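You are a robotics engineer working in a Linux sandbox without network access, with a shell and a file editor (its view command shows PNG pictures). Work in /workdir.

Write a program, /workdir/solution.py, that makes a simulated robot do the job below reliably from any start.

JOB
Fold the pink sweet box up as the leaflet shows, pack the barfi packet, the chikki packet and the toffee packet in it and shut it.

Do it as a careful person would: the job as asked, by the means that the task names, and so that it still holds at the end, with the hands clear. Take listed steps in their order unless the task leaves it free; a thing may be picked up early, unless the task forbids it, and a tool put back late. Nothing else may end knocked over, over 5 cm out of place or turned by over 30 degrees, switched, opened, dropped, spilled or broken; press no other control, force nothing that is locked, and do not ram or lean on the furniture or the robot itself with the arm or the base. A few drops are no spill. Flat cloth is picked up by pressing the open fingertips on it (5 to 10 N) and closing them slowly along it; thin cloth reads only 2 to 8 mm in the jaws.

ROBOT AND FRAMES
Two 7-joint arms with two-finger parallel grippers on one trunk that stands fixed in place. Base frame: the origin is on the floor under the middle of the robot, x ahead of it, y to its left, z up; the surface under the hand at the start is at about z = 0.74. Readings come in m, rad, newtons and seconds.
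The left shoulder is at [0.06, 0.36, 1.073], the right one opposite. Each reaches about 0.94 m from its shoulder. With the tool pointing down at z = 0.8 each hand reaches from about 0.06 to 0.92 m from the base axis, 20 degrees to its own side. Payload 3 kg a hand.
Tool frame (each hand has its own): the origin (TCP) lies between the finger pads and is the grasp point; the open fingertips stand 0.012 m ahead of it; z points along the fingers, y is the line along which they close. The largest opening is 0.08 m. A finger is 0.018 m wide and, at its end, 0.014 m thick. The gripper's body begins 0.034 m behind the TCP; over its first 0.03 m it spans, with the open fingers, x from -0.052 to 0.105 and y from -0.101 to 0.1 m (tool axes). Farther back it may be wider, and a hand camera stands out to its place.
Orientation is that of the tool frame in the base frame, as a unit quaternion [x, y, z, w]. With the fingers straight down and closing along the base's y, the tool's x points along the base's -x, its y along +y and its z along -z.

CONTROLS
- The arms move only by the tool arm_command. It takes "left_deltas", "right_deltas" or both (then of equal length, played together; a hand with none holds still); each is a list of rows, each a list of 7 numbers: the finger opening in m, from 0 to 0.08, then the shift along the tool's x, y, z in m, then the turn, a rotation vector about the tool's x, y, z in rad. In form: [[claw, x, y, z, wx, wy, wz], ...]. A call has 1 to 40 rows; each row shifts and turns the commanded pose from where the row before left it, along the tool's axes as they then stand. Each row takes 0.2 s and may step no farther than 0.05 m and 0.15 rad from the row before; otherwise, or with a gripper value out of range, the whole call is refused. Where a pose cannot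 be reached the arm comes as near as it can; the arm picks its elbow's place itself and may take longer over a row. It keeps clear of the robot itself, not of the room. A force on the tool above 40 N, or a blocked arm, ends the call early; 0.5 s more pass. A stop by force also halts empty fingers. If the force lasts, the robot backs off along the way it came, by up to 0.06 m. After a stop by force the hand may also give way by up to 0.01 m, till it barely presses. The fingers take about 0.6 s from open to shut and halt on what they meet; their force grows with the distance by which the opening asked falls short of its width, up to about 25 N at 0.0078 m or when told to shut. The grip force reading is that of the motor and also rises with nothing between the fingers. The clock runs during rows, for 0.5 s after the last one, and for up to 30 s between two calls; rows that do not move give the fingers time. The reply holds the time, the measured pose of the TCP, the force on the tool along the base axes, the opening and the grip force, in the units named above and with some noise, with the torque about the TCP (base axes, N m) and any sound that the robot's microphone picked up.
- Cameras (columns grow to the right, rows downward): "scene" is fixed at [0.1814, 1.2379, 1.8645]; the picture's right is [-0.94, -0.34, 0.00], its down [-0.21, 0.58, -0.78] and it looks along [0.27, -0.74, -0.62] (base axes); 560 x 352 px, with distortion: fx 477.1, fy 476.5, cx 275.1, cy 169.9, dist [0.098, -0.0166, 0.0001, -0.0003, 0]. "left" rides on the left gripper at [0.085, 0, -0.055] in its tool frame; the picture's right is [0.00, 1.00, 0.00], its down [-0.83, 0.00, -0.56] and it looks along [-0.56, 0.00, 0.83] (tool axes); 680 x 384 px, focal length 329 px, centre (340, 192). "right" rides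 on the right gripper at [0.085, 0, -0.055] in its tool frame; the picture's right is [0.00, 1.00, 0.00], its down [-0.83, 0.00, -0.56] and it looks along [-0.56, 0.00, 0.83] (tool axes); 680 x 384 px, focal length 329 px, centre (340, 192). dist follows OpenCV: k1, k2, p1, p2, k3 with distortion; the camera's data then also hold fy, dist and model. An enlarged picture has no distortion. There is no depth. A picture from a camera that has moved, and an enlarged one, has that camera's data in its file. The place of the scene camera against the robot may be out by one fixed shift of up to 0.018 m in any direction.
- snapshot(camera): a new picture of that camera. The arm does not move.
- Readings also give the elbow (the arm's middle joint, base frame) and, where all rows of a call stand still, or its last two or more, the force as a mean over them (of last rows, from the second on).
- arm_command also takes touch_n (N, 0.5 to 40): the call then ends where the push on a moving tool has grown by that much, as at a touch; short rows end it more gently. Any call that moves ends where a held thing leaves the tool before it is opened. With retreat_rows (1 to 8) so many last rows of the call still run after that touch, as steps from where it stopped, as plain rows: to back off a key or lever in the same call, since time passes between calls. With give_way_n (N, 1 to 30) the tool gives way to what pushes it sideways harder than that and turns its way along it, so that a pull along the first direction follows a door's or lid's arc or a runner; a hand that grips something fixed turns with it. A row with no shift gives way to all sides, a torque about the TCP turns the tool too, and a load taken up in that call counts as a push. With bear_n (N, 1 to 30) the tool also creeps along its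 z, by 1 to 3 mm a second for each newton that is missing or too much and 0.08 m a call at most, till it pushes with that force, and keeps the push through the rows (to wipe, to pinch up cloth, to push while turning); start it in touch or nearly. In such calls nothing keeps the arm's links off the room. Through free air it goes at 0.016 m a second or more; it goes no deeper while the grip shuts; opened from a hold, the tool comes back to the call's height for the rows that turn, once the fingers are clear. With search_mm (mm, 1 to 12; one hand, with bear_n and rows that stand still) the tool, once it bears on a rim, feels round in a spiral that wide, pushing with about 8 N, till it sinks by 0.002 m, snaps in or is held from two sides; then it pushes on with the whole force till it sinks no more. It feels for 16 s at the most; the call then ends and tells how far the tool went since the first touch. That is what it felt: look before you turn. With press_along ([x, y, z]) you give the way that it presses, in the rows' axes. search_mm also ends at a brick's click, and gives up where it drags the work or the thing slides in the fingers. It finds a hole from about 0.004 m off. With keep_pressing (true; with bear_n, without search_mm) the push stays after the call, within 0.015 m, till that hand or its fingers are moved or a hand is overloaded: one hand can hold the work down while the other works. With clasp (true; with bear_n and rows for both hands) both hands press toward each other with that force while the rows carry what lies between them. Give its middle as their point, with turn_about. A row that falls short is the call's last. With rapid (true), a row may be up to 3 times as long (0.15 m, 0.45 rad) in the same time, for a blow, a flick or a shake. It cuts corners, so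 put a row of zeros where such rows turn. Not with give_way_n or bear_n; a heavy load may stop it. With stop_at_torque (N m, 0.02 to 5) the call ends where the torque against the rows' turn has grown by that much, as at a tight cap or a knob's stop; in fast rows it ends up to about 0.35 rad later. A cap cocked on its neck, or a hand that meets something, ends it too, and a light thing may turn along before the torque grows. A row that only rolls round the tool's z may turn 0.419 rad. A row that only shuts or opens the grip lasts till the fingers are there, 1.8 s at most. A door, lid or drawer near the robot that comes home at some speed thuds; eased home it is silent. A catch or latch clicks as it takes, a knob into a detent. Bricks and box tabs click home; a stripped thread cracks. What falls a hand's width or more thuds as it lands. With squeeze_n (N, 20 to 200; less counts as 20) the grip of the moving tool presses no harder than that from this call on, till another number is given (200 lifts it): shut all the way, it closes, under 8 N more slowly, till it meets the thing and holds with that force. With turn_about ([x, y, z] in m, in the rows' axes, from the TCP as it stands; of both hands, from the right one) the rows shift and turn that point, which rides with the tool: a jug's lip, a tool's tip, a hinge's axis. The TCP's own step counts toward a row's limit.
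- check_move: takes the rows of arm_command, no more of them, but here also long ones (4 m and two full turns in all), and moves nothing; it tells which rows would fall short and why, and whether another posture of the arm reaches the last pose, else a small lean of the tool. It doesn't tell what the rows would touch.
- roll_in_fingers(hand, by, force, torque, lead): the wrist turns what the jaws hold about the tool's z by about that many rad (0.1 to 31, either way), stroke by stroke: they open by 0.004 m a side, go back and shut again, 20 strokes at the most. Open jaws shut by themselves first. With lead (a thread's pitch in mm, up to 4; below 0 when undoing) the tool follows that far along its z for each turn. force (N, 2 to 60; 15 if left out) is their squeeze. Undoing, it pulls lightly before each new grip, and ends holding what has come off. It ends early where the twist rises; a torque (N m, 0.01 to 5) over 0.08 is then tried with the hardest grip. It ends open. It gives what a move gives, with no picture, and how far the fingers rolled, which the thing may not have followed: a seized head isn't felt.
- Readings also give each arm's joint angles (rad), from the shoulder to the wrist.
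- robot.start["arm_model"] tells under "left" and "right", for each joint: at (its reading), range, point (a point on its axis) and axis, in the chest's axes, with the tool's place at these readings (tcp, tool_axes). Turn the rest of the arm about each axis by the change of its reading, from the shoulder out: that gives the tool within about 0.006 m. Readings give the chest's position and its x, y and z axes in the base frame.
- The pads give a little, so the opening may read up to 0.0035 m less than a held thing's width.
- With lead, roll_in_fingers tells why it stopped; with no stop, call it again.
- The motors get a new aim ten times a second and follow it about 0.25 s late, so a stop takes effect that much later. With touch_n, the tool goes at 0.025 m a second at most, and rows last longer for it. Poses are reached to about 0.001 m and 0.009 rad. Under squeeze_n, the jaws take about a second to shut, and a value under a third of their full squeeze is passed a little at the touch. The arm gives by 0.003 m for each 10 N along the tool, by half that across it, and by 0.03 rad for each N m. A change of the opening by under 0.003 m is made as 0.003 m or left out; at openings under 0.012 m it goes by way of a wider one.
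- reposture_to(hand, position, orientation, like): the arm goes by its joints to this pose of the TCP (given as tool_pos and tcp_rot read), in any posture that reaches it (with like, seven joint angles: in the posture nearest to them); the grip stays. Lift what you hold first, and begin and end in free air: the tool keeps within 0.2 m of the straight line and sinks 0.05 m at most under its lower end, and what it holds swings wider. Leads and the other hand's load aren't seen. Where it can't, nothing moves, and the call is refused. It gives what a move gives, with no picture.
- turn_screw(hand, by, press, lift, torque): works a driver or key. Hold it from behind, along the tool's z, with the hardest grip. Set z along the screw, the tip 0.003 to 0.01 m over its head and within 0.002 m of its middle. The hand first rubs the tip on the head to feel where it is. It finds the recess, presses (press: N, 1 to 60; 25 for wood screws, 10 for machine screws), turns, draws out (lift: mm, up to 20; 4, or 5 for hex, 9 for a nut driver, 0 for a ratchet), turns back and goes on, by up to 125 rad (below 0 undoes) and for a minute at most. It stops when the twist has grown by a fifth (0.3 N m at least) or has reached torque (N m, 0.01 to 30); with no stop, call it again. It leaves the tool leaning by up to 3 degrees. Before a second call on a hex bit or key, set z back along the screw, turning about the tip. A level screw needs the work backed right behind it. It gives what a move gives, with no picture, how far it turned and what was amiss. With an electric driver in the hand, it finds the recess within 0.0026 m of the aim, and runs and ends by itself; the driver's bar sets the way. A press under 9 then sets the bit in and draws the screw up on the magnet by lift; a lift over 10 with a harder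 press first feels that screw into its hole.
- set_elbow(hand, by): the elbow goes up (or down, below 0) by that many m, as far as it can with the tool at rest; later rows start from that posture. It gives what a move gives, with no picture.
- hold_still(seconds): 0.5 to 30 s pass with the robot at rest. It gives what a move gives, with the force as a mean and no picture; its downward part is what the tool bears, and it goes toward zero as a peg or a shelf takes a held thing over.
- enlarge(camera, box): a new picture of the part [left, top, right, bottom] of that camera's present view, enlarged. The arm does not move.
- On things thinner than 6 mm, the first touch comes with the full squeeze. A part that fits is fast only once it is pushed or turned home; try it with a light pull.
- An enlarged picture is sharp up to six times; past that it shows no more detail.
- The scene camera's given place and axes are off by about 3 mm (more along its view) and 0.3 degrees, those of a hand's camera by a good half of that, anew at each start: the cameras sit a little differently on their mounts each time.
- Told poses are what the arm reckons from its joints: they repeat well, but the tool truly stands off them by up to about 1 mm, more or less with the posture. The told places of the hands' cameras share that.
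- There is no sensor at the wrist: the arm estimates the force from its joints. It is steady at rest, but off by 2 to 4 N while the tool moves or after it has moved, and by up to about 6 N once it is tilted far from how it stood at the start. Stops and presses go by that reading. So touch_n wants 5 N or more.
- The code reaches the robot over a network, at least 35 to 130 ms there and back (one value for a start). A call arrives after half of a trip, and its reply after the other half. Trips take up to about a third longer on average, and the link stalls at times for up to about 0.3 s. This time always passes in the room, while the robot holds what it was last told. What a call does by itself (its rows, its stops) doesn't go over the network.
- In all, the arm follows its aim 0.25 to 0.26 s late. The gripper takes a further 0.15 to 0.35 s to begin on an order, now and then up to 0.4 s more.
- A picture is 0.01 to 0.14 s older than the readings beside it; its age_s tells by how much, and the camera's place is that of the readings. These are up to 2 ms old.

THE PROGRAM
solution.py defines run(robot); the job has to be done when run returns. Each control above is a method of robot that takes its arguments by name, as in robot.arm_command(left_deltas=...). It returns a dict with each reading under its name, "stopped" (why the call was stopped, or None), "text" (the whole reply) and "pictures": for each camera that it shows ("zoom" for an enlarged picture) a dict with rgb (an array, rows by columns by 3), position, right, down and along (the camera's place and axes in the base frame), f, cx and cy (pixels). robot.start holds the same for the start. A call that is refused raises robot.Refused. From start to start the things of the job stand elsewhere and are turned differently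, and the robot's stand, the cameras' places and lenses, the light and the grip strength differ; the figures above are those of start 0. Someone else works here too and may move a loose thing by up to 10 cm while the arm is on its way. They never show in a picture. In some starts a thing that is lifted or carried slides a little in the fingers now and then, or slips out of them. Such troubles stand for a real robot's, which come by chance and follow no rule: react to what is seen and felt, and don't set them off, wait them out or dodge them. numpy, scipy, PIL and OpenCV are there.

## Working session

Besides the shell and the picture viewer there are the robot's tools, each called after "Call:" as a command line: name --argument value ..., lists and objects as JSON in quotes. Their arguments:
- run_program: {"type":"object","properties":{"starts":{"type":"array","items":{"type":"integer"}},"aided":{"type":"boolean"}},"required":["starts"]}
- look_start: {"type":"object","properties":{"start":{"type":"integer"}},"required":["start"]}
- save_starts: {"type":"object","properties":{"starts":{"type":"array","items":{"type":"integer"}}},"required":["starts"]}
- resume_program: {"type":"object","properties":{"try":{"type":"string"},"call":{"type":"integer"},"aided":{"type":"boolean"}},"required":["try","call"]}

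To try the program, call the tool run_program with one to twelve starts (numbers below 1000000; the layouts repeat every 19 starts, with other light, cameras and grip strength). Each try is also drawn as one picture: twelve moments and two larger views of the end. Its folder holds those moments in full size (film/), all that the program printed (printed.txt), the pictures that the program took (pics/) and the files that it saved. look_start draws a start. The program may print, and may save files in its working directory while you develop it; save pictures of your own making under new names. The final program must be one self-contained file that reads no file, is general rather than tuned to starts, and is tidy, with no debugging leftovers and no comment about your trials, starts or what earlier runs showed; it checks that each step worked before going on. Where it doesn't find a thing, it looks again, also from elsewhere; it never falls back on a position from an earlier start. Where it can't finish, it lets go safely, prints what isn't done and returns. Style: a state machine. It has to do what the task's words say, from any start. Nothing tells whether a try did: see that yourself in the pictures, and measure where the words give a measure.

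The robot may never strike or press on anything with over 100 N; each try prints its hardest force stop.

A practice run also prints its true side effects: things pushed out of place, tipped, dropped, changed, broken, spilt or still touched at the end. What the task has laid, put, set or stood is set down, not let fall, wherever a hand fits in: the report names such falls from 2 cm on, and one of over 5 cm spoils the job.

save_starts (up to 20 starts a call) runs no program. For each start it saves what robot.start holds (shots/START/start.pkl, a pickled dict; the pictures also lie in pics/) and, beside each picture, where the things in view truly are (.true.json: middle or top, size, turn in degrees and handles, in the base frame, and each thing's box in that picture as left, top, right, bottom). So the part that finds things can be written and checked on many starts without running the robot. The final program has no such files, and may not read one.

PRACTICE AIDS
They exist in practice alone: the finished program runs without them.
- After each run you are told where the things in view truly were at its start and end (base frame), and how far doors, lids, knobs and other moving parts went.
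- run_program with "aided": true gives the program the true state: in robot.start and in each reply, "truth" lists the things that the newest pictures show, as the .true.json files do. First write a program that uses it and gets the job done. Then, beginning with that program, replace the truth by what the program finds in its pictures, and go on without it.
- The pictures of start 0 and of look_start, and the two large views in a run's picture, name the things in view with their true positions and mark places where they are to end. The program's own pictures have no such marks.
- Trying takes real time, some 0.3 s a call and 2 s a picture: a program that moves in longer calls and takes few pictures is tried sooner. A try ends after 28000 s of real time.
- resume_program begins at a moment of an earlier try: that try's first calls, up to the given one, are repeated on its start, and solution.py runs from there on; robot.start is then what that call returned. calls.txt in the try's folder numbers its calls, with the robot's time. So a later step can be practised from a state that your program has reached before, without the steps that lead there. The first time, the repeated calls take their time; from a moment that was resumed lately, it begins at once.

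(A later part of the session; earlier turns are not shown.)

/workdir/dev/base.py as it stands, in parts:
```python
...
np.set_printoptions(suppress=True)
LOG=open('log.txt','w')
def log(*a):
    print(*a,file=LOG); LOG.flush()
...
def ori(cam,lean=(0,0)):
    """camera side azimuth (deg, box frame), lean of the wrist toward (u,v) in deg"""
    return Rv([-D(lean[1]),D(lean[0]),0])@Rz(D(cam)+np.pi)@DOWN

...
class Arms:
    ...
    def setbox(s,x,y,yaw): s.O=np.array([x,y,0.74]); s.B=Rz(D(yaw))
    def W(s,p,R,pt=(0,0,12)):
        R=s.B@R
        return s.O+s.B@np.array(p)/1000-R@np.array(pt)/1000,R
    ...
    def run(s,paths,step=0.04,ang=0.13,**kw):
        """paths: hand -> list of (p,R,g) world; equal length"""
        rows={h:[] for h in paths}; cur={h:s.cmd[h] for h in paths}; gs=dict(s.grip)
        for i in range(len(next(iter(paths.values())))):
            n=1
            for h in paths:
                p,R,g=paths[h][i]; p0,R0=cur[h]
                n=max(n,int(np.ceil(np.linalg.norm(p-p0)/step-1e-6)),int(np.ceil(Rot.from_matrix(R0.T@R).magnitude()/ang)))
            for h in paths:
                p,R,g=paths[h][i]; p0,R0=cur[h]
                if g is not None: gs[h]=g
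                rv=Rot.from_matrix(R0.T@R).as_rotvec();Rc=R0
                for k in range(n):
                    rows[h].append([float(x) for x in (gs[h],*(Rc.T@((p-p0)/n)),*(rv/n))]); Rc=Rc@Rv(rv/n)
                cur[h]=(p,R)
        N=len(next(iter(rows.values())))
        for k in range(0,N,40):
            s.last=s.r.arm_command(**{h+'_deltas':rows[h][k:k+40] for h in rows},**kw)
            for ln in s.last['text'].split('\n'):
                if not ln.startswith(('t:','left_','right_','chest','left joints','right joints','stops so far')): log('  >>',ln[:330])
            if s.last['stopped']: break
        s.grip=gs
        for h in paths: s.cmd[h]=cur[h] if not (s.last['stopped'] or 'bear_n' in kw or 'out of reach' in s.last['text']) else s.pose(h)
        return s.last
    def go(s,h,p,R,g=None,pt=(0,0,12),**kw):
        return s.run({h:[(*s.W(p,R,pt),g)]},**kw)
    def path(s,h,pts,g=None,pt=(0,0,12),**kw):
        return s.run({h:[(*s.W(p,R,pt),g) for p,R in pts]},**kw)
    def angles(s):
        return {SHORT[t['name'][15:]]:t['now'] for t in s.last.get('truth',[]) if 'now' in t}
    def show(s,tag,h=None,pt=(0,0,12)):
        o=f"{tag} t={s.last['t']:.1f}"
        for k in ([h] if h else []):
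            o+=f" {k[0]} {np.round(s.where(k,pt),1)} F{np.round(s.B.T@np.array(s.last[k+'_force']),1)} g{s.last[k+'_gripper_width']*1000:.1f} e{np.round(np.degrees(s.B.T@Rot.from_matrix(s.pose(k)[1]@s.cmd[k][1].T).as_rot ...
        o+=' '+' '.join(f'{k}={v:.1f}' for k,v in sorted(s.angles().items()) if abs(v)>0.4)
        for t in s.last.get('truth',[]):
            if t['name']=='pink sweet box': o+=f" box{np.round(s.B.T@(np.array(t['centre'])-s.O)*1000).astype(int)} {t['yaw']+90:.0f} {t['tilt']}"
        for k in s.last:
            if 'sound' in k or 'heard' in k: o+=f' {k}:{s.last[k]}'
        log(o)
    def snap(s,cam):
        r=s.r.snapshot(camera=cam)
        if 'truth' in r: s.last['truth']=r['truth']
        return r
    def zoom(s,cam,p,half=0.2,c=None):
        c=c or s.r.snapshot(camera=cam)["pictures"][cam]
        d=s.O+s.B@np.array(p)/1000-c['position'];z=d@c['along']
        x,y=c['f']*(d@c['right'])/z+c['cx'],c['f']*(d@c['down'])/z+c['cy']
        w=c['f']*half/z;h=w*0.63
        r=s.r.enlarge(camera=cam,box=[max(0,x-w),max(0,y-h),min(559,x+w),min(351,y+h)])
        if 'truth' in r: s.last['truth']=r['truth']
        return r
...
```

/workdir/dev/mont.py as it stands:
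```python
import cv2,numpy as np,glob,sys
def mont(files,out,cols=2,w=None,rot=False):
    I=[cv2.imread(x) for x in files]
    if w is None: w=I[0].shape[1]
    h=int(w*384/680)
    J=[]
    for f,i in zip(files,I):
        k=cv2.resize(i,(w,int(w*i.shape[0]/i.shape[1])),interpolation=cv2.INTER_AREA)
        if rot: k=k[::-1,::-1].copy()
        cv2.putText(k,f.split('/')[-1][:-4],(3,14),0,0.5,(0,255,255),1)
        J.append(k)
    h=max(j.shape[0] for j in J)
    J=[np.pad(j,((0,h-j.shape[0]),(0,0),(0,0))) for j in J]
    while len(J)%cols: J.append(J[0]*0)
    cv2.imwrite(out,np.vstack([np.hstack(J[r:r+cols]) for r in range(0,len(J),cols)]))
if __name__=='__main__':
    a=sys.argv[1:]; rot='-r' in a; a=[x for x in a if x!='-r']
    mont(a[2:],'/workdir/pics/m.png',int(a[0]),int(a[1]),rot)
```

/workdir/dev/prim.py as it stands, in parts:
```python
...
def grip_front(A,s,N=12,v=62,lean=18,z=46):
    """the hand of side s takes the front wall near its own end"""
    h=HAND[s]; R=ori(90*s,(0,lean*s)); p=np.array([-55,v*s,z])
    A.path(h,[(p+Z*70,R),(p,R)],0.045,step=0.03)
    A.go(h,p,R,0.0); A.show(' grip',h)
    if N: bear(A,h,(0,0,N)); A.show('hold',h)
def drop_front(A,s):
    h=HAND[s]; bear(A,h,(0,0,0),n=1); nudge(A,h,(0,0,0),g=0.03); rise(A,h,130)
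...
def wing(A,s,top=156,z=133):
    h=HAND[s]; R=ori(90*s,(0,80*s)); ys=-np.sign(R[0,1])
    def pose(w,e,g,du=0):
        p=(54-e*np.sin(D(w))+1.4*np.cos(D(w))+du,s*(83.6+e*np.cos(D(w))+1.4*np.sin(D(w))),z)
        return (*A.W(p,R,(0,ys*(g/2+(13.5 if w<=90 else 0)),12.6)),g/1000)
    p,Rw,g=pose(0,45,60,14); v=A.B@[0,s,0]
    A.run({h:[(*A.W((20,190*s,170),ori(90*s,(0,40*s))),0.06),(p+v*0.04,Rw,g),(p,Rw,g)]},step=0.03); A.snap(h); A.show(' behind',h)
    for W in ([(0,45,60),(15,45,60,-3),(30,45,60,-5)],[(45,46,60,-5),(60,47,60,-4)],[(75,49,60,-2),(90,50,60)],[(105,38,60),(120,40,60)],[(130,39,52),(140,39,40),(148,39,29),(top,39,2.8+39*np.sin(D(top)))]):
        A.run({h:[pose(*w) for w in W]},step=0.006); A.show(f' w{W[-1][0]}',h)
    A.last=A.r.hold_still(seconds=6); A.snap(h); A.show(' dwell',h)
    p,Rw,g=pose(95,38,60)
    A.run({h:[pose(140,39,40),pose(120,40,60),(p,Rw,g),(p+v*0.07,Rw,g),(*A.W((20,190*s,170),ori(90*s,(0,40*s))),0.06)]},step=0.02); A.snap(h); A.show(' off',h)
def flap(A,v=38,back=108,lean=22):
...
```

```bash
cd /workdir; d=$(ls -d runs/*|tail -1); grep -v 'stopped in row' $d/log.txt | sed -E 's/ (l|r)(fe|be|o|t|i)=[-0-9.]+//g'; ls $d/pics | grep png
```

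```text
 behind t=367.7 l [112.9 129.  132.8] F[-0.3  2.8 -1.4] g59.7 e[0 0 0] B=89.3 F=89.8 L=0.8 lw=-1.3 rw=1.3 box[0 0 2] 0 0
 w30 t=370.2 l [ 71.6 123.8 133.5] F[ 0.2  3.4 -2.1] g59.5 e[0 0 0] B=91.1 F=90.8 lw=23.8 rw=1.3 box[0 0 3] 0 1
 w60 t=371.6 l [ 53.5 109.  132.6] F[ 0.5  2.1 -2.6] g59.7 e[0 0 0] B=91.1 F=91.1 L=3.2 lw=54.8 box[0 0 4] 0 2
 w90 t=373.2 l [ 47.7  86.  133. ] F[-1.7  2.3 -3.7] g59.7 e[0 0 0] F=91.1 L=1.6 T=0.7 lw=88.4 box[0 0 3] 0 2
 w120 t=374.5 l [ 48.4  65.9 133.4] F[-0.1  5.  -0.8] g59.7 e[0 0 0] F=90.6 L=1.0 T=0.7 lw=121.5 box[0 0 3] -1 1
 w156 t=375.9 l [ 46.4  49.5 132.6] F[ 1.2  4.  -1.3] g19.0 e[0 0 0] F=89.7 L=1.0 T=0.7 lw=154.7 box[ 1 -1  2] -1 0
 dwell t=382.4 l [ 46.4  49.4 132.7] F[ 0.6  3.6 -1.2] g19.0 e[0 0 0] F=89.7 L=0.8 T=0.7 lw=154.8 box[ 1 -1  2] -1 0
 off t=385.8 l [ 21.4 189.7 170.6] F[-0.7  1.3 -1.3] g59.7 e[0 0 0] B=90.1 F=89.8 T=0.7 lw=91.2 box[0 0 2] 0 0
 grip t=396.5 l [-54.9  25.8  45.9] F[ 1.4  0.2 -0.9] g3.0 e[0 0 0] B=90.1 F=89.9 T=0.7 lw=91.2 box[-2  0  2] 0 0
hold t=398.2 l [-54.5  25.8  45.8] F[ 0.5 -0.4 12.1] g3.0 e[0 0 0] B=90.1 F=90.2 T=0.7 lw=91.2 box[-2  0  2] 0 0
  >> the right forearm leant on something, up to 50 N
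 behind t=400.9 r [  38.2 -183.2  162.4] F[1.7 0.4 0.1] g60.0 e[0 0 0] B=90.1 F=90.2 lw=91.2 rw=1.3 box[-1 -1  2] 0 0
  >> the right forearm leant on something, up to 20 N
 w30 t=402.3 r [  46.8 -173.4  159. ] F[ 0.9  0.2 -0.3] g60.0 e[0 0 0] B=90.1 F=90.2 lw=91.2 rw=1.3 box[-1 -1  2] 0 0
  >> the right forearm leant on something, up to 28 N
 w60 t=403.2 r [  45.7 -169.2  159.7] F[ 2.3  0.  -0.6] g60.0 e[0 0 0] B=90.1 F=90.2 lw=91.2 rw=1.3 box[-2 -1  2] 0 0
  >> the right forearm leant on something, up to 38 N
  >> hardest press of base, trunk or arm so far: 38 N
 w90 t=404.1 r [  44.9 -163.3  159.7] F[ 2.8 -2.  -1. ] g60.0 e[0 0 0] B=90.1 F=90.1 lw=91.2 rw=1.3 box[-2 -1  2] 0 0
  >> the right forearm leant on something, up to 28 N
  >> hardest press of base, trunk or arm so far: 38 N
 w120 t=405.0 r [  44.9 -161.3  160.2] F[ 2.6 -0.9 -1.2] g60.0 e[0 0 0] B=90.1 F=90.1 lw=91.2 rw=1.3 box[-2 -1  2] 0 0
  >> the right forearm leant on something, up to 29 N
  >> hardest press of base, trunk or arm so far: 38 N
 w156 t=405.9 r [  45.2 -159.7  160.7] F[ 2.2 -0.4 -0.5] g52.0 e[0 0 0] B=90.1 F=90.1 lw=91.2 rw=1.3 box[-2 -1  2] 0 0
 dwell t=412.4 r [  45.2 -159.7  160.8] F[ 2.1 -0.2 -0.3] g52.0 e[0 0 0] B=90.1 F=90.1 lw=91.2 rw=1.3 box[-1 -1  2] 0 0
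  >> the right forearm leant on something, up to 28 N
  >> hardest press of base, trunk or arm so far: 38 N
 off t=413.4 r [  44.9 -155.9  160.7] F[1.8 0.4 0.2] g40.0 e[0 0 0] B=90.1 F=90.1 lw=91.2 rw=1.3 box[-1 -1  2] 0 0
  >> the right forearm leant on something, up to 17 N
  >> hardest press of base, trunk or arm so far: 38 N
  >> hardest press of base, trunk or arm so far: 38 N
  >> hardest press of base, trunk or arm so far: 38 N
  >> hardest press of base, trunk or arm so far: 38 N
  >> hardest press of base, trunk or arm so far: 38 N
  >> hardest press of base, trunk or arm so far: 38 N
  >> hardest press of base, trunk or arm so far: 38 N
  >> hardest press of base, trunk or arm so far: 38 N
 grip t=425.1 r [-53.3 -35.2  46.2] F[0.1 0.5 1.4] g3.0 e[0 0 0] B=90.0 F=90.2 rw=1.3 box[ 1 -1  2] 0 0
  >> hardest press of base, trunk or arm so far: 38 N
  >> hardest press of base, trunk or arm so far: 38 N
hold t=426.8 r [-53.3 -35.1  46.1] F[-0.9 -1.1 10.9] g3.0 e[0 0 0] B=90.0 F=90.2 rw=1.3 box[ 1 -1  2] 0 0
  >> hardest press of base, trunk or arm so far: 38 N
  >> hardest press of base, trunk or arm so far: 38 N
 grip t=431.1 l [ 53.7  37.6 209.5] F[ 0.3  0.  -1.9] g2.7 e[0 0 0] B=90.0 F=90.1 L=0.5 lw=91.1 box[ 1 -1  2] 0 0
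  >> hardest press of base, trunk or arm so far: 38 N
 L30 t=432.9 l [106.7  37.5 199.7] F[0.1 1.3 8.5] g3.0 e[0 0 0] B=84.7 F=90.0 L=-19.2 T=23.0 lw=91.1 box[ 1 -1  1] 0 0
  >> hardest press of base, trunk or arm so far: 38 N
 L60 t=434.7 l [146.   37.3 160.5] F[ 1.8 -0.6  6.6] g2.7 e[0 0 0] B=88.6 F=90.0 L=-56.5 T=57.4 lw=91.1 box[ 1 -1  1] 0 0
  >> hardest press of base, trunk or arm so far: 38 N
 L90 t=436.4 l [160.2  37.7 106.8] F[ 2.4 -0.5  3.5] g3.0 e[0 0 0] B=89.6 F=90.0 L=-88.5 T=88.8 lw=91.1 box[ 0 -1  1] 0 0
  >> hardest press of base, trunk or arm so far: 38 N
 L108 t=438.8 l [143.2  38.1  70.7] F[4.9 2.2 2.7] g3.0 e[0 0 0] B=89.2 F=90.0 L=-107.1 T=129.9 lw=91.1 box[ 0 -1  1] 0 0
 dwell t=445.4 l [142.2  38.   70.1] F[4.7 3.5 2.6] g3.0 e[0 0 0] B=89.5 F=90.0 L=-107.8 T=130.4 lw=91.1 rw=1.3 box[ 0 -1  1] 0 0
  >> hardest press of base, trunk or arm so far: 38 N
 back t=447.6 l [152.6  37.8 140.4] F[1.2 2.4 0. ] g3.0 e[0 0 0] B=90.5 F=90.0 L=-71.0 T=70.7 lw=91.1 rw=1.3 box[ 0 -1  1] 0 0
  >> hardest press of base, trunk or arm so far: 38 N
  >> hardest press of base, trunk or arm so far: 38 N
 off t=450.2 l [152.1  38.1 219.3] F[-0.2  0.  -1.1] g40.0 e[0 0 0] B=90.5 F=90.0 L=-66.8 T=70.8 lw=91.1 box[ 0 -1  2] 0 0
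  >> hardest press of base, trunk or arm so far: 38 N
  >> hardest press of base, trunk or arm so far: 38 N
  >> hardest press of base, trunk or arm so far: 38 N
  >> hardest press of base, trunk or arm so far: 38 N
  >> hardest press of base, trunk or arm so far: 38 N
  >> hardest press of base, trunk or arm so far: 38 N
end t=460.6 lw=91.1 rw=1.2 box[ 0 -2  1] 0 0
251_left.png
259_left.png
261_left.png
273_right.png
281_right.png
283_right.png
302_left.png
307_left.png
314_scene.png
315_zoom.png
```

```bash
cd /workdir; ls runs/033_start0/film; cat runs/033_start0/calls.txt | sed -n 203,240p | tr '\n' ';'; head -c 1500 runs/033_start0/printed.txt
```

```text
00_361s.png
01_382s.png
02_382s.png
03_403s.png
04_403s.png
05_425s.png
06_425s.png
07_448s.png
08_448s.png
09_461s.png
10_461s.png
11_461s.png
203 363.6 s arm_command;204 367.7 s arm_command;205 367.9 s snapshot;206 370.2 s arm_command;207 371.6 s arm_command;208 373.2 s arm_command;209 374.5 s arm_command;210 375.9 s arm_command;211 382.4 s hold_still;212 382.5 s snapshot;213 385.8 s arm_command;214 385.8 s snapshot;215 387.4 s arm_command;216 388.2 s arm_command;217 389.3 s arm_command;218 391.1 s arm_command;219 392.2 s arm_command;220 393.6 s arm_command;221 395.3 s arm_command;222 396.5 s arm_command;223 397.5 s arm_command;224 398.2 s arm_command;225 400.9 s arm_command;226 401.0 s snapshot;227 402.3 s arm_command;228 403.2 s arm_command;229 404.1 s arm_command;230 405.0 s arm_command;231 405.9 s arm_command;232 412.4 s hold_still;233 412.5 s snapshot;234 413.4 s arm_command;235 413.4 s snapshot;236 415.6 s arm_command;237 416.3 s arm_command;238 417.5 s arm_command;239 419.1 s arm_command;240 420.8 s arm_command;
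```

View /workdir/runs/033_start0/film.png

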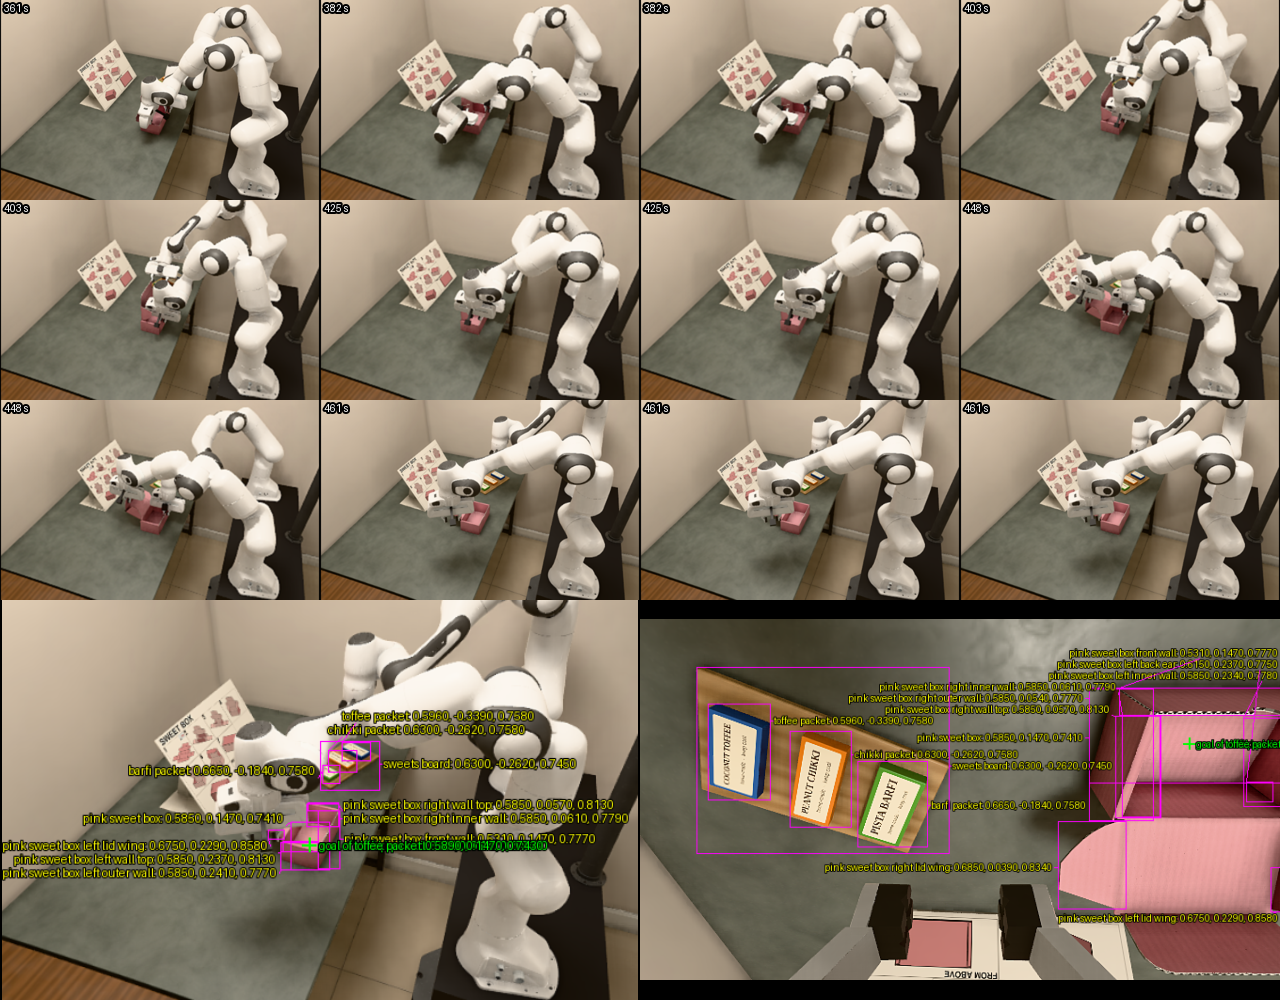

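```bash
cd /workdir; python dev/mont.py 2 680 runs/033_start0/film/03_403s.png runs/033_start0/film/01_382s.png runs/033_start0/pics/273_right.png runs/033_start0/pics/281_right.png; cat runs/033_start0/pics/273_right.json; grep -n "stopped in row" runs/033_start0/log.txt
```

```text
{"position": [0.6227, -0.1403, 0.8862], "right": [-1.0, -0.0016, 0.0014], "down": [0.0011, 0.1419, 0.9899], "along": [-0.0017, 0.9899, -0.1419], "f": 328.8, "cx": 340.0, "cy": 192.0, "age_s": 0.019}12:  >> stopped in row 7 (right hand): the arm was blocked; the commanded pose is now the measured one
15:  >> stopped in row 4 (right hand): the arm was blocked; the commanded pose is now the measured one
18:  >> stopped in row 2 (right hand): the arm was blocked; the commanded pose is now the measured one
22:  >> stopped in row 3 (right hand): the arm was blocked; the commanded pose is now the measured one
26:  >> stopped in row 2 (right hand): the arm was blocked (forearm on something outside); the commanded pose is now the measured one
30:  >> stopped in row 2 (right hand): the arm was blocked; the commanded pose is now the measured one
35:  >> stopped in row 2 (right hand): the arm was blocked; the commanded pose is now the measured one
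```

View /workdir/pics/m.png

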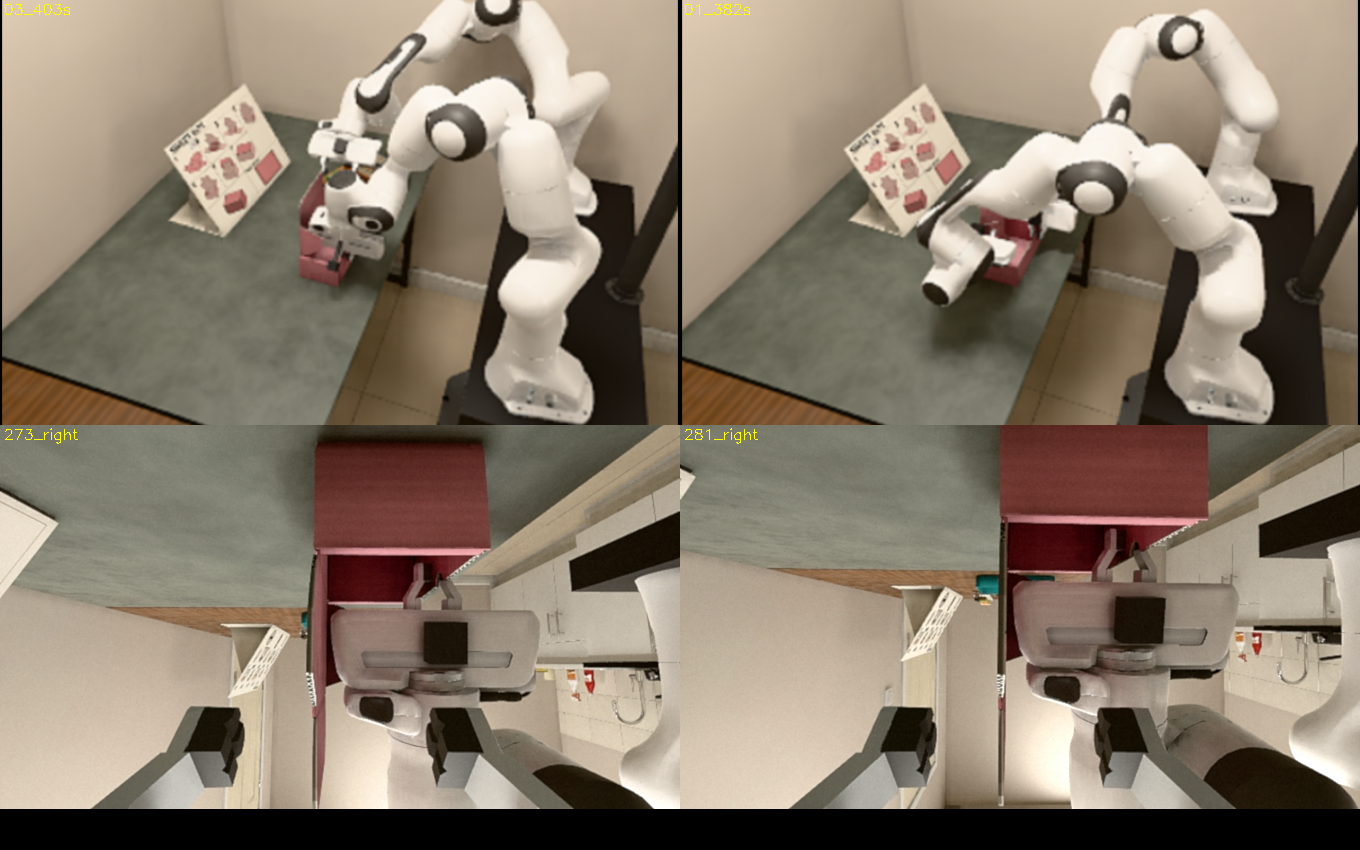

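View /workdir/pics/scenes0.png

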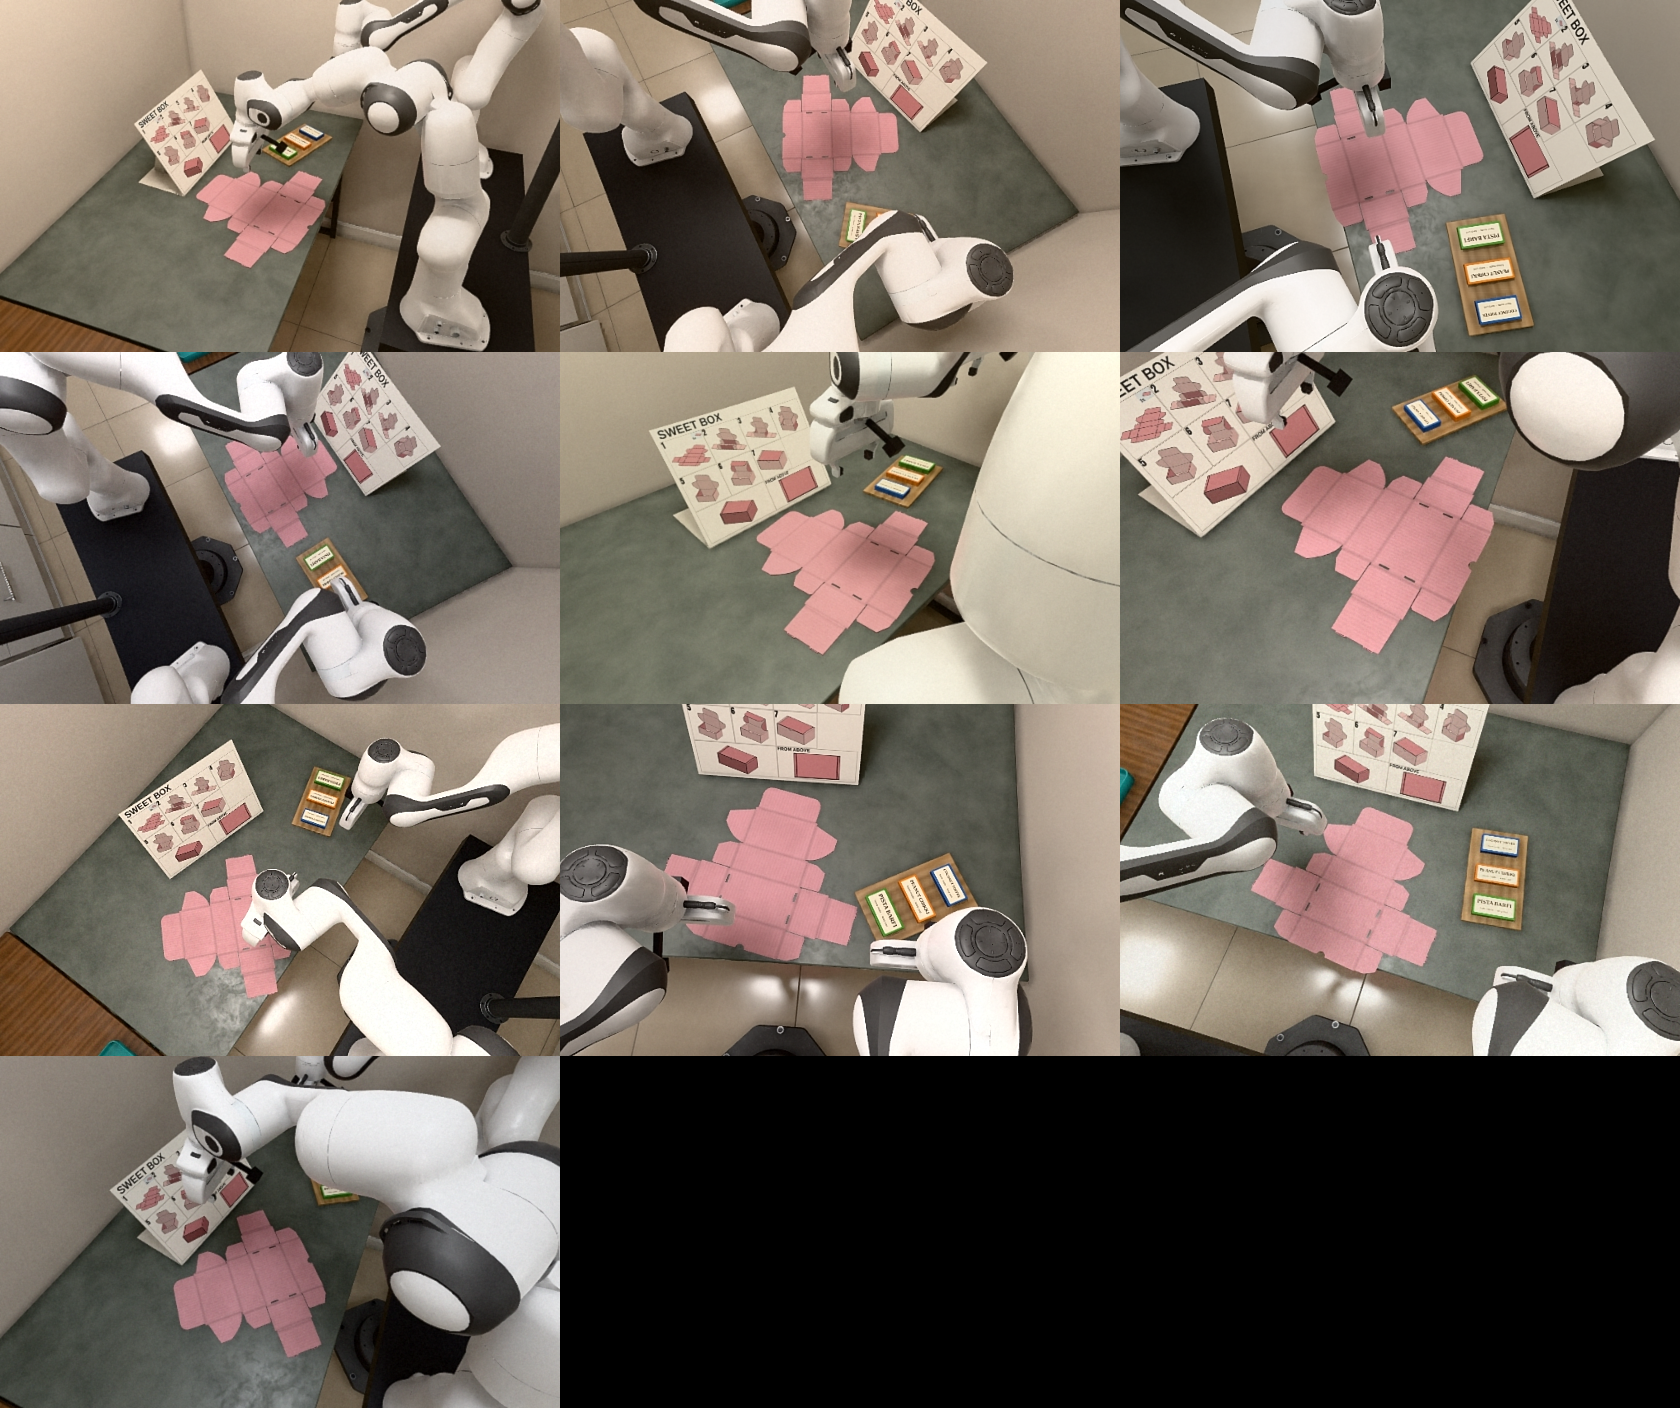

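```bash
cd /workdir; cat dev/lay.py | head -40; python - <<'E'
import pickle,numpy as np,json
np.set_printoptions(precision=3,suppress=True)
for k in range(19):
    s=pickle.load(open(f'shots/{k}/start.pkl','rb'))
    T=json.load(open(f'shots/{k}/pics/000_scene.true.json')); T=T if isinstance(T,list) else T['things']
    for c in ('left','right'):
        U=json.load(open(f'shots/{k}/pics/000_{c}.true.json')); T+=U if isinstance(U,list) else U['things']
    T={t['name']:t for t in T}
    b=T['pink sweet box']; o=[k,b['centre'],b['yaw']+90]
    for n in T:
        if n in('sweets board',) or 'leaf' in n: o+=[n[:6],T[n]['centre'][:2],T[n].get('yaw')]
    print(*o,s['left_tool_pos'],s['right_tool_pos'],np.array(s['pictures']['scene']['position']))
print([n for n in T])
E
```

```text
import cv2,numpy as np,pickle
def project(c,P):
    d=P-c['position'];z=d@c['along'];x=(d@c['right'])/z;y=(d@c['down'])/z
    if 'dist' in c:
        k1,k2,p1,p2,k3=c['dist'];r2=x*x+y*y;f=1+k1*r2+k2*r2*r2+k3*r2**3
        f=np.where(r2>1.2,50,f)
        x,y=x*f+2*p1*x*y+p2*(r2+2*x*x),y*f+p1*(r2+2*y*y)+2*p2*x*y
    return c['f']*x+c['cx']-.5,c.get('fy',c['f'])*y+c['cy']-.5,z
s=0.0035
xs=np.arange(1.1,0.25,-s);ys=np.arange(0.6,-0.6,-s)
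P=np.stack([*np.meshgrid(xs,ys,indexing='ij'),np.full((len(xs),len(ys)),0.742)],-1)
T=[]
for i in range(19):
    st=pickle.load(open(f'shots/{i}/start.pkl','rb'));c=st['pictures']['scene']
    u,v,z=project(c,P)
    w=cv2.remap(c['rgb'][...,::-1].copy(),u.astype('f4'),v.astype('f4'),cv2.INTER_LINEAR)
    for x in (0.4,0.6,0.8,1.0): cv2.line(w,(0,int((1.1-x)/s)),(999,int((1.1-x)/s)),(255,255,0),1)
    for y in (-0.2,0,0.2): cv2.line(w,(int((0.6-y)/s),0),(int((0.6-y)/s),999),(255,255,0),1)
    cv2.putText(w,str(i),(3,20),0,0.7,(0,255,255),2);T.append(w)
T.append(T[0]*0)
cv2.imwrite('pics/m.png',np.vstack([np.hstack(T[r*4:r*4+4]) for r in range(5)]))
0 [0.569, 0.142, 0.741] -11.0 [0.6385, 0.1718, 0.9788] [0.4691, -0.2539, 1.0554] [0.181 1.238 1.865]
1 [0.513, 0.113, 0.741] -27.0 sweets [0.541, -0.295] -129.0 [0.582, 0.1316, 1.0783] [0.5597, -0.3898, 1.0142] [ 0.393 -0.252  1.732]
2 [0.531, 0.116, 0.741] 0.0 [0.5427, 0.1476, 1.0279] [0.4929, -0.237, 1.0235] [ 0.485 -0.237  1.727]
3 [0.527, 0.127, 0.741] 4.0 sweets [0.592, -0.288] -175.0 sweet  [0.941, 0.141] -85.0 [0.6525, 0.1697, 1.0188] [0.5452, -0.3468, 1.0413] [ 0.431 -0.138  1.777]
4 [0.425, 0.073, 0.741] 10.0 [0.4804, 0.069, 1.0064] [0.4866, -0.3235, 1.0801] [0.032 0.563 1.392]
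5 [0.436, 0.131, 0.741] -7.0 sweets [0.494, -0.276] -39.0 sweet  [0.887, 0.059] -104.0 [0.6746, 0.1136, 1.0053] [0.4677, -0.3024, 1.0212] [0.312 0.6   1.505]
6 [0.612, 0.23, 0.741] 47.0 sweets [0.67, -0.297] 15.0 [0.5244, 0.2216, 1.0343] [0.5057, -0.1972, 1.0153] [0.379 0.41  2.111]
7 [0.571, 0.001, 0.741] -13.0 sweets [0.594, -0.384] -153.0 [0.4795, 0.0738, 0.9941] [0.4276, -0.3542, 1.0218] [ 0.374 -0.203  1.732]
8 [0.537, -0.013, 0.741] -7.0 [0.6345, 0.1227, 0.9755] [0.4434, -0.4431, 1.0545] [ 0.37  -0.205  1.744]
9 [0.506, 0.162, 0.741] 44.0 sweets [0.472, -0.29] -147.0 sweet  [0.84, 0.029] -99.0 [0.6548, 0.1311, 1.0559] [0.5771, -0.2661, 1.024] [0.333 0.551 1.625]
10 [0.524, 0.172, 0.741] 2.0 sweets [0.598, -0.281] -38.0 [0.6383, 0.1848, 0.9933] [0.5916, -0.2698, 1.0257] [ 0.4   -0.202  1.764]
11 [0.427, 0.113, 0.741] 18.0 sweets [0.603, -0.281] 96.0 [0.4787, 0.0807, 1.0633] [0.5612, -0.3653, 1.005] [0.33  0.184 1.757]
12 [0.421, 0.148, 0.741] 7.0 sweet  [0.894, 0.102] -93.0 sweets [0.598, -0.291] 98.0 [0.6673, 0.2006, 1.0164] [0.5293, -0.3353, 1.0431] [0.241 0.953 1.685]
13 [0.431, 0.059, 0.741] 18.0 sweets [0.585, -0.404] -55.0 sweet  [0.842, -0.02] -90.0 [0.5877, 0.1, 1.065] [0.4515, -0.3449, 0.9995] [ 0.305 -0.14   1.804]
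14 [0.603, 0.183, 0.741] 1.0 sweets [0.685, -0.261] 156.0 [0.5904, 0.1811, 1.0574] [0.4801, -0.226, 0.9762] [ 0.301 -0.383  1.626]
15 [0.467, 0.102, 0.741] 14.0 sweets [0.702, -0.252] 177.0 [0.5382, 0.1925, 1.0228] [0.5425, -0.3421, 1.0305] [ 0.32  -0.196  1.739]
16 [0.422, 0.163, 0.741] 20.0 [0.5053, 0.2184, 0.9841] [0.5551, -0.3086, 1.0599] [ 0.155 -0.125  1.724]
17 [0.508, 0.132, 0.741] -19.0 sweets [0.545, -0.272] -139.0 [0.6712, 0.1779, 0.9996] [0.5148, -0.2843, 1.0651] [ 0.289 -0.024  1.728]
18 [0.522, 0.078, 0.741] -19.0 sweets [0.553, -0.338] -114.0 sweet  [0.942, 0.03] -90.0 [0.6696, 0.1452, 1.0692] [0.4768, -0.4253, 1.0351] [ 0.294 -0.194  1.73 ]
['pink sweet box', 'barfi packet', 'pink sweet box inside', 'chikki packet', 'toffee packet', 'sweets board', 'pink sweet box left back ear', 'pink sweet box left lid wing', 'pink sweet box back wall', 'pink sweet box left outer wall', 'pink sweet box lid', 'pink sweet box left wall top', 'pink sweet box left inner wall', 'pink sweet box tuck flap', 'sweet box leaflet', 'pink sweet box left front ear']
```

```bash
cd /workdir; sed -e 's/ys=np.arange(0.6,-0.6,-s)/ys=np.arange(0.3,-0.9,-s)/' -e 's/for y in (-0.2,0,0.2): cv2.line(w,(int((0.6-y)\/s),0),(int((0.6-y)\/s),999)/for y in (-0.7,-0.6,-0.5,0): cv2.line(w,(int((0.3-y)\/s),0),(int((0.3-y)\/s),999)/' -e 's/xs=np.arange(1.1,0.25,-s)/xs=np.arange(1.1,0.25,-s)/' dev/lay.py > dev/t2.py; python dev/t2.py
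```

```text
(no output)
```

View /workdir/pics/m.png

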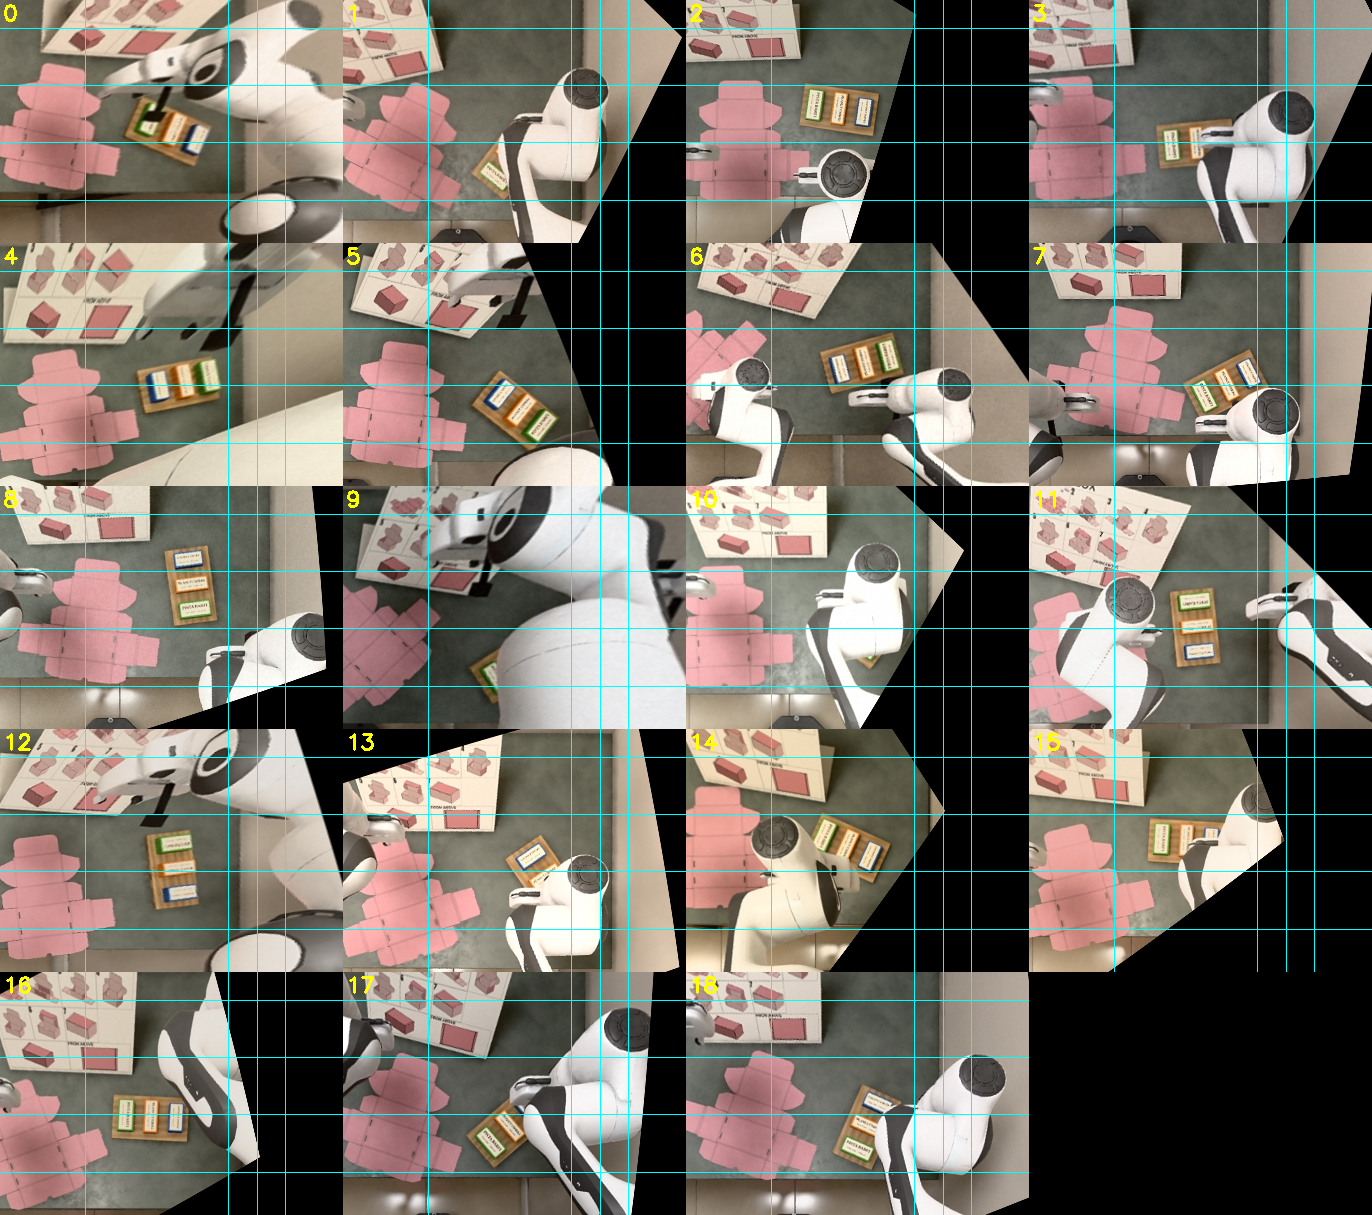

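```bash
cd /workdir; python - <<'E'
s=open('dev/base.py').read()
s=s.replace("""        o+=' '+' '.join(f'{k}={v:.1f}'""","""            o+=f" E{np.round(np.array(s.last[k+'_elbow'])*100).astype(int)}"
        o+=' '+' '.join(f'{k}={v:.1f}'""")
s=s.replace("'stops so far')):","'stops so far','hardest press')):")
s=s.replace("""            if s.last['stopped']: break
""","""            print(json.dumps([s.last['t']]+[s.last[h+k] for h in ('left','right') for k in ('_joint angles','_elbow','_tool_pos','_tcp_rot')]),file=JL,flush=True)
            if s.last['stopped']: break
""")
s=s.replace("LOG=open('log.txt','w')","LOG=open('log.txt','w'); JL=open('joints.txt','w')")
s=s.replace("""    def angles(s):""","""    def elbow(s,h,by):
        e=s.last[h+'_elbow']; s.last=s.r.set_elbow(hand=h,by=by); log('  elbow',e,s.last[h+'_elbow'],s.last[h+'_joint angles'],[l for l in s.last['text'].split('\\n') if not l.startswith(('t:','left_','right_','chest','left joints','right joints','stops so far','hardest press'))])
    def angles(s):""")
open('dev/base.py','w').write(s)
s=open('dev/prim.py').read()
s=s.replace("""    A.run({h:[(*A.W((20,190*s,170),ori(90*s,(0,40*s))),0.06),(p+v*0.04,Rw,g),(p,Rw,g)]},step=0.03); A.snap(h); A.show(' behind',h)
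""","""    A.elbow(h,0.2)
    for lean in (35,55,70):
        A.go(h,(40,190*s,170),ori(90*s,(0,lean*s)),0.06); A.show(' lean',h); A.elbow(h,0.2)
    A.run({h:[(p+v*0.04,Rw,g),(p,Rw,g)]},step=0.03); A.snap(h); A.show(' behind',h)
""")
open('dev/prim.py','w').write(s)
E
cat > dev/p1.py <<'E'
def run(robot):
    A=Arms(robot); A.setbox(0.5835,0.1485,0); A.grip['left']=0; A.grip['right']=0.03
    wing(A,-1,top=158)
    A.go('right',(-70,-150,190),ori(-90,(0,-8))); A.show('','right')
    drop_front(A,1); A.path('left',[((-65,25,190),ori(90,(0,8))),((-65,170,200),ori(90,(0,8)))])
    A.go('right',(-65,-33,180),ori(-90,(0,-8)))
    grip_front(A,-1,v=33,lean=8)
    flap(A)
    A.go('left',(0,300,280),ori(120))
    drop_front(A,-1); A.go('right',(-60,-40,200),ori(-90)); A.go('right',(-50,-250,250),ori(180)); A.zoom('scene',(20,0,70),0.25); A.show('end','right')
E
cat dev/base.py dev/prim.py dev/p1.py > solution.py
```

```text
(no output)
```

Call:
resume_program --try "033_start0" --call 224 --aided true

```text
start 0: the program ran to its end; ended at 477 s after 49 calls; force stops 0; side effects: none; picture: runs/034_start0/film.png
truly, at the start (base frame, m): pink sweet box middle [0.569, 0.142, 0.741], turned -101.0 degrees; barfi packet middle [0.665, -0.184, 0.758], turned 156.0 degrees; pink sweet box inside top [0.573, 0.141, 0.743], turned -101.0 degrees; chikki packet middle [0.631, -0.262, 0.758], turned 156.0 degrees; toffee packet middle [0.596, -0.34, 0.758], turned 156.0 degrees; pink sweet box back wall middle [0.657, 0.125, 0.741], turned to -0.0 degrees (shut 90.0, open 0.0); pink sweet box left back ear middle [0.677, 0.237, 0.741], turned to 0.0 degrees (shut 90.0, open 0.0); pink sweet box left outer wall middle [0.593, 0.269, 0.741],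 turned to -0.0 degrees (shut 90.0, open 0.0); pink sweet box lid middle [0.744, 0.109, 0.741], turned to -0.0 degrees (shut 90.0, open 0.0); pink sweet box left lid wing middle [0.763, 0.215, 0.741], turned to 0.0 degrees (shut 90.0, open 0.0); pink sweet box left wall top middle [0.6, 0.307, 0.741], turned to 0.0 degrees (shut 90.0, open 0.0); pink sweet box front wall middle [0.481, 0.158, 0.741], turned to 0.0 degrees (shut 90.0, open 0.0); pink sweet box right back ear middle [0.635, 0.014, 0.741], turned to 0.0 degrees (shut 90.0, open 0.0); pink sweet box left front ear middle [0.504, 0.27, 0.741], turned to -0.0 degrees (shut 90.0, open 0.0); pink sweet box left inner wall middle [0.607, 0.344, 0.741], turned to 0.0 degrees (shut 90.0, open 0.0); pink sweet box right outer wall middle [0.545, 0.015, 0.741], turned to -0.0 degrees (shut 90.0, open 0.0)
truly, at the end (base frame, m): pink sweet box middle [0.583, 0.149, 0.741], turned -90.0 degrees; barfi packet middle [0.665, -0.184, 0.758], turned 156.0 degrees; pink sweet box inside top [0.587, 0.149, 0.743], turned -90.0 degrees; chikki packet middle [0.63, -0.262, 0.758], turned 156.0 degrees; toffee packet middle [0.596, -0.339, 0.758], turned 156.0 degrees; pink sweet box right wall top middle [0.583, 0.059, 0.813], turned to 81.6 degrees (shut 90.0, open 0.0); pink sweet box right lid wing middle [0.674, 0.066, 0.857], turned to 88.1 degrees (shut 90.0, open 0.0); pink sweet box right outer wall middle [0.583, 0.056, 0.777], turned to 89.7 degrees (shut 90.0, open 0.0); pink sweet box right inner wall middle [0.583, 0.063, 0.779], turned to 97.8 degrees (shut 90.0, open 0.0); pink sweet box left lid wing middle [0.675, 0.23, 0.857], turned to 91.1 degrees (shut 90.0, open 0.0); pink sweet box left wall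 top middle [0.584, 0.239, 0.813], turned to 89.2 degrees (shut 90.0, open 0.0); sweets board middle [0.63, -0.262, 0.745], turned 156.0 degrees; pink sweet box left outer wall middle [0.584, 0.243, 0.777], turned to 89.6 degrees (shut 90.0, open 0.0); pink sweet box left inner wall middle [0.584, 0.235, 0.778], turned to 90.2 degrees (shut 90.0, open 0.0); pink sweet box left back ear middle [0.614, 0.239, 0.776], turned to 89.5 degrees (shut 90.0, open 0.0); pink sweet box front wall middle [0.529, 0.149, 0.777], turned to 90.1 degrees (shut 90.0, open 0.0)
truly, parts that move: pink sweet box back wall turns from 90 (shut) to 0 (open) degrees: -0 at the start, -0 to 91.1 on the way, 89.6 at the end; pink sweet box left back ear turns from 90 (shut) to 0 (open) degrees: 0 at the start, 0 to 89.5 on the way, 89.5 at the end; pink sweet box left outer wall turns from 90 (shut) to 0 (open) degrees: -0 at the start, -0 to 89.6 on the way, 89.6 at the end; pink sweet box lid turns from 90 (shut) to 0 (open) degrees: -0 at the start, -107 to 4.2 on the way, -65.9 at the end; pink sweet box left lid wing turns from 90 (shut) to 0 (open) degrees: 0 at the start, -1.3 to 154.8 on the way, 91.1 at the end; pink sweet box left wall top turns from 90 (shut) to 0 (open) degrees: 0 at the start, 0 to 89.2 on the way, 89.2 at the end; pink sweet box front wall turns from 90 (shut) to 0 (open) degrees: 0 at the start, 0 to 91.1 on the way, 90.1 at the end; pink sweet box right back ear turns from 90 (shut) to 0 (open) degrees: 0 at the start, 0 to 89.5 on the way, 89.5 at the end
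```

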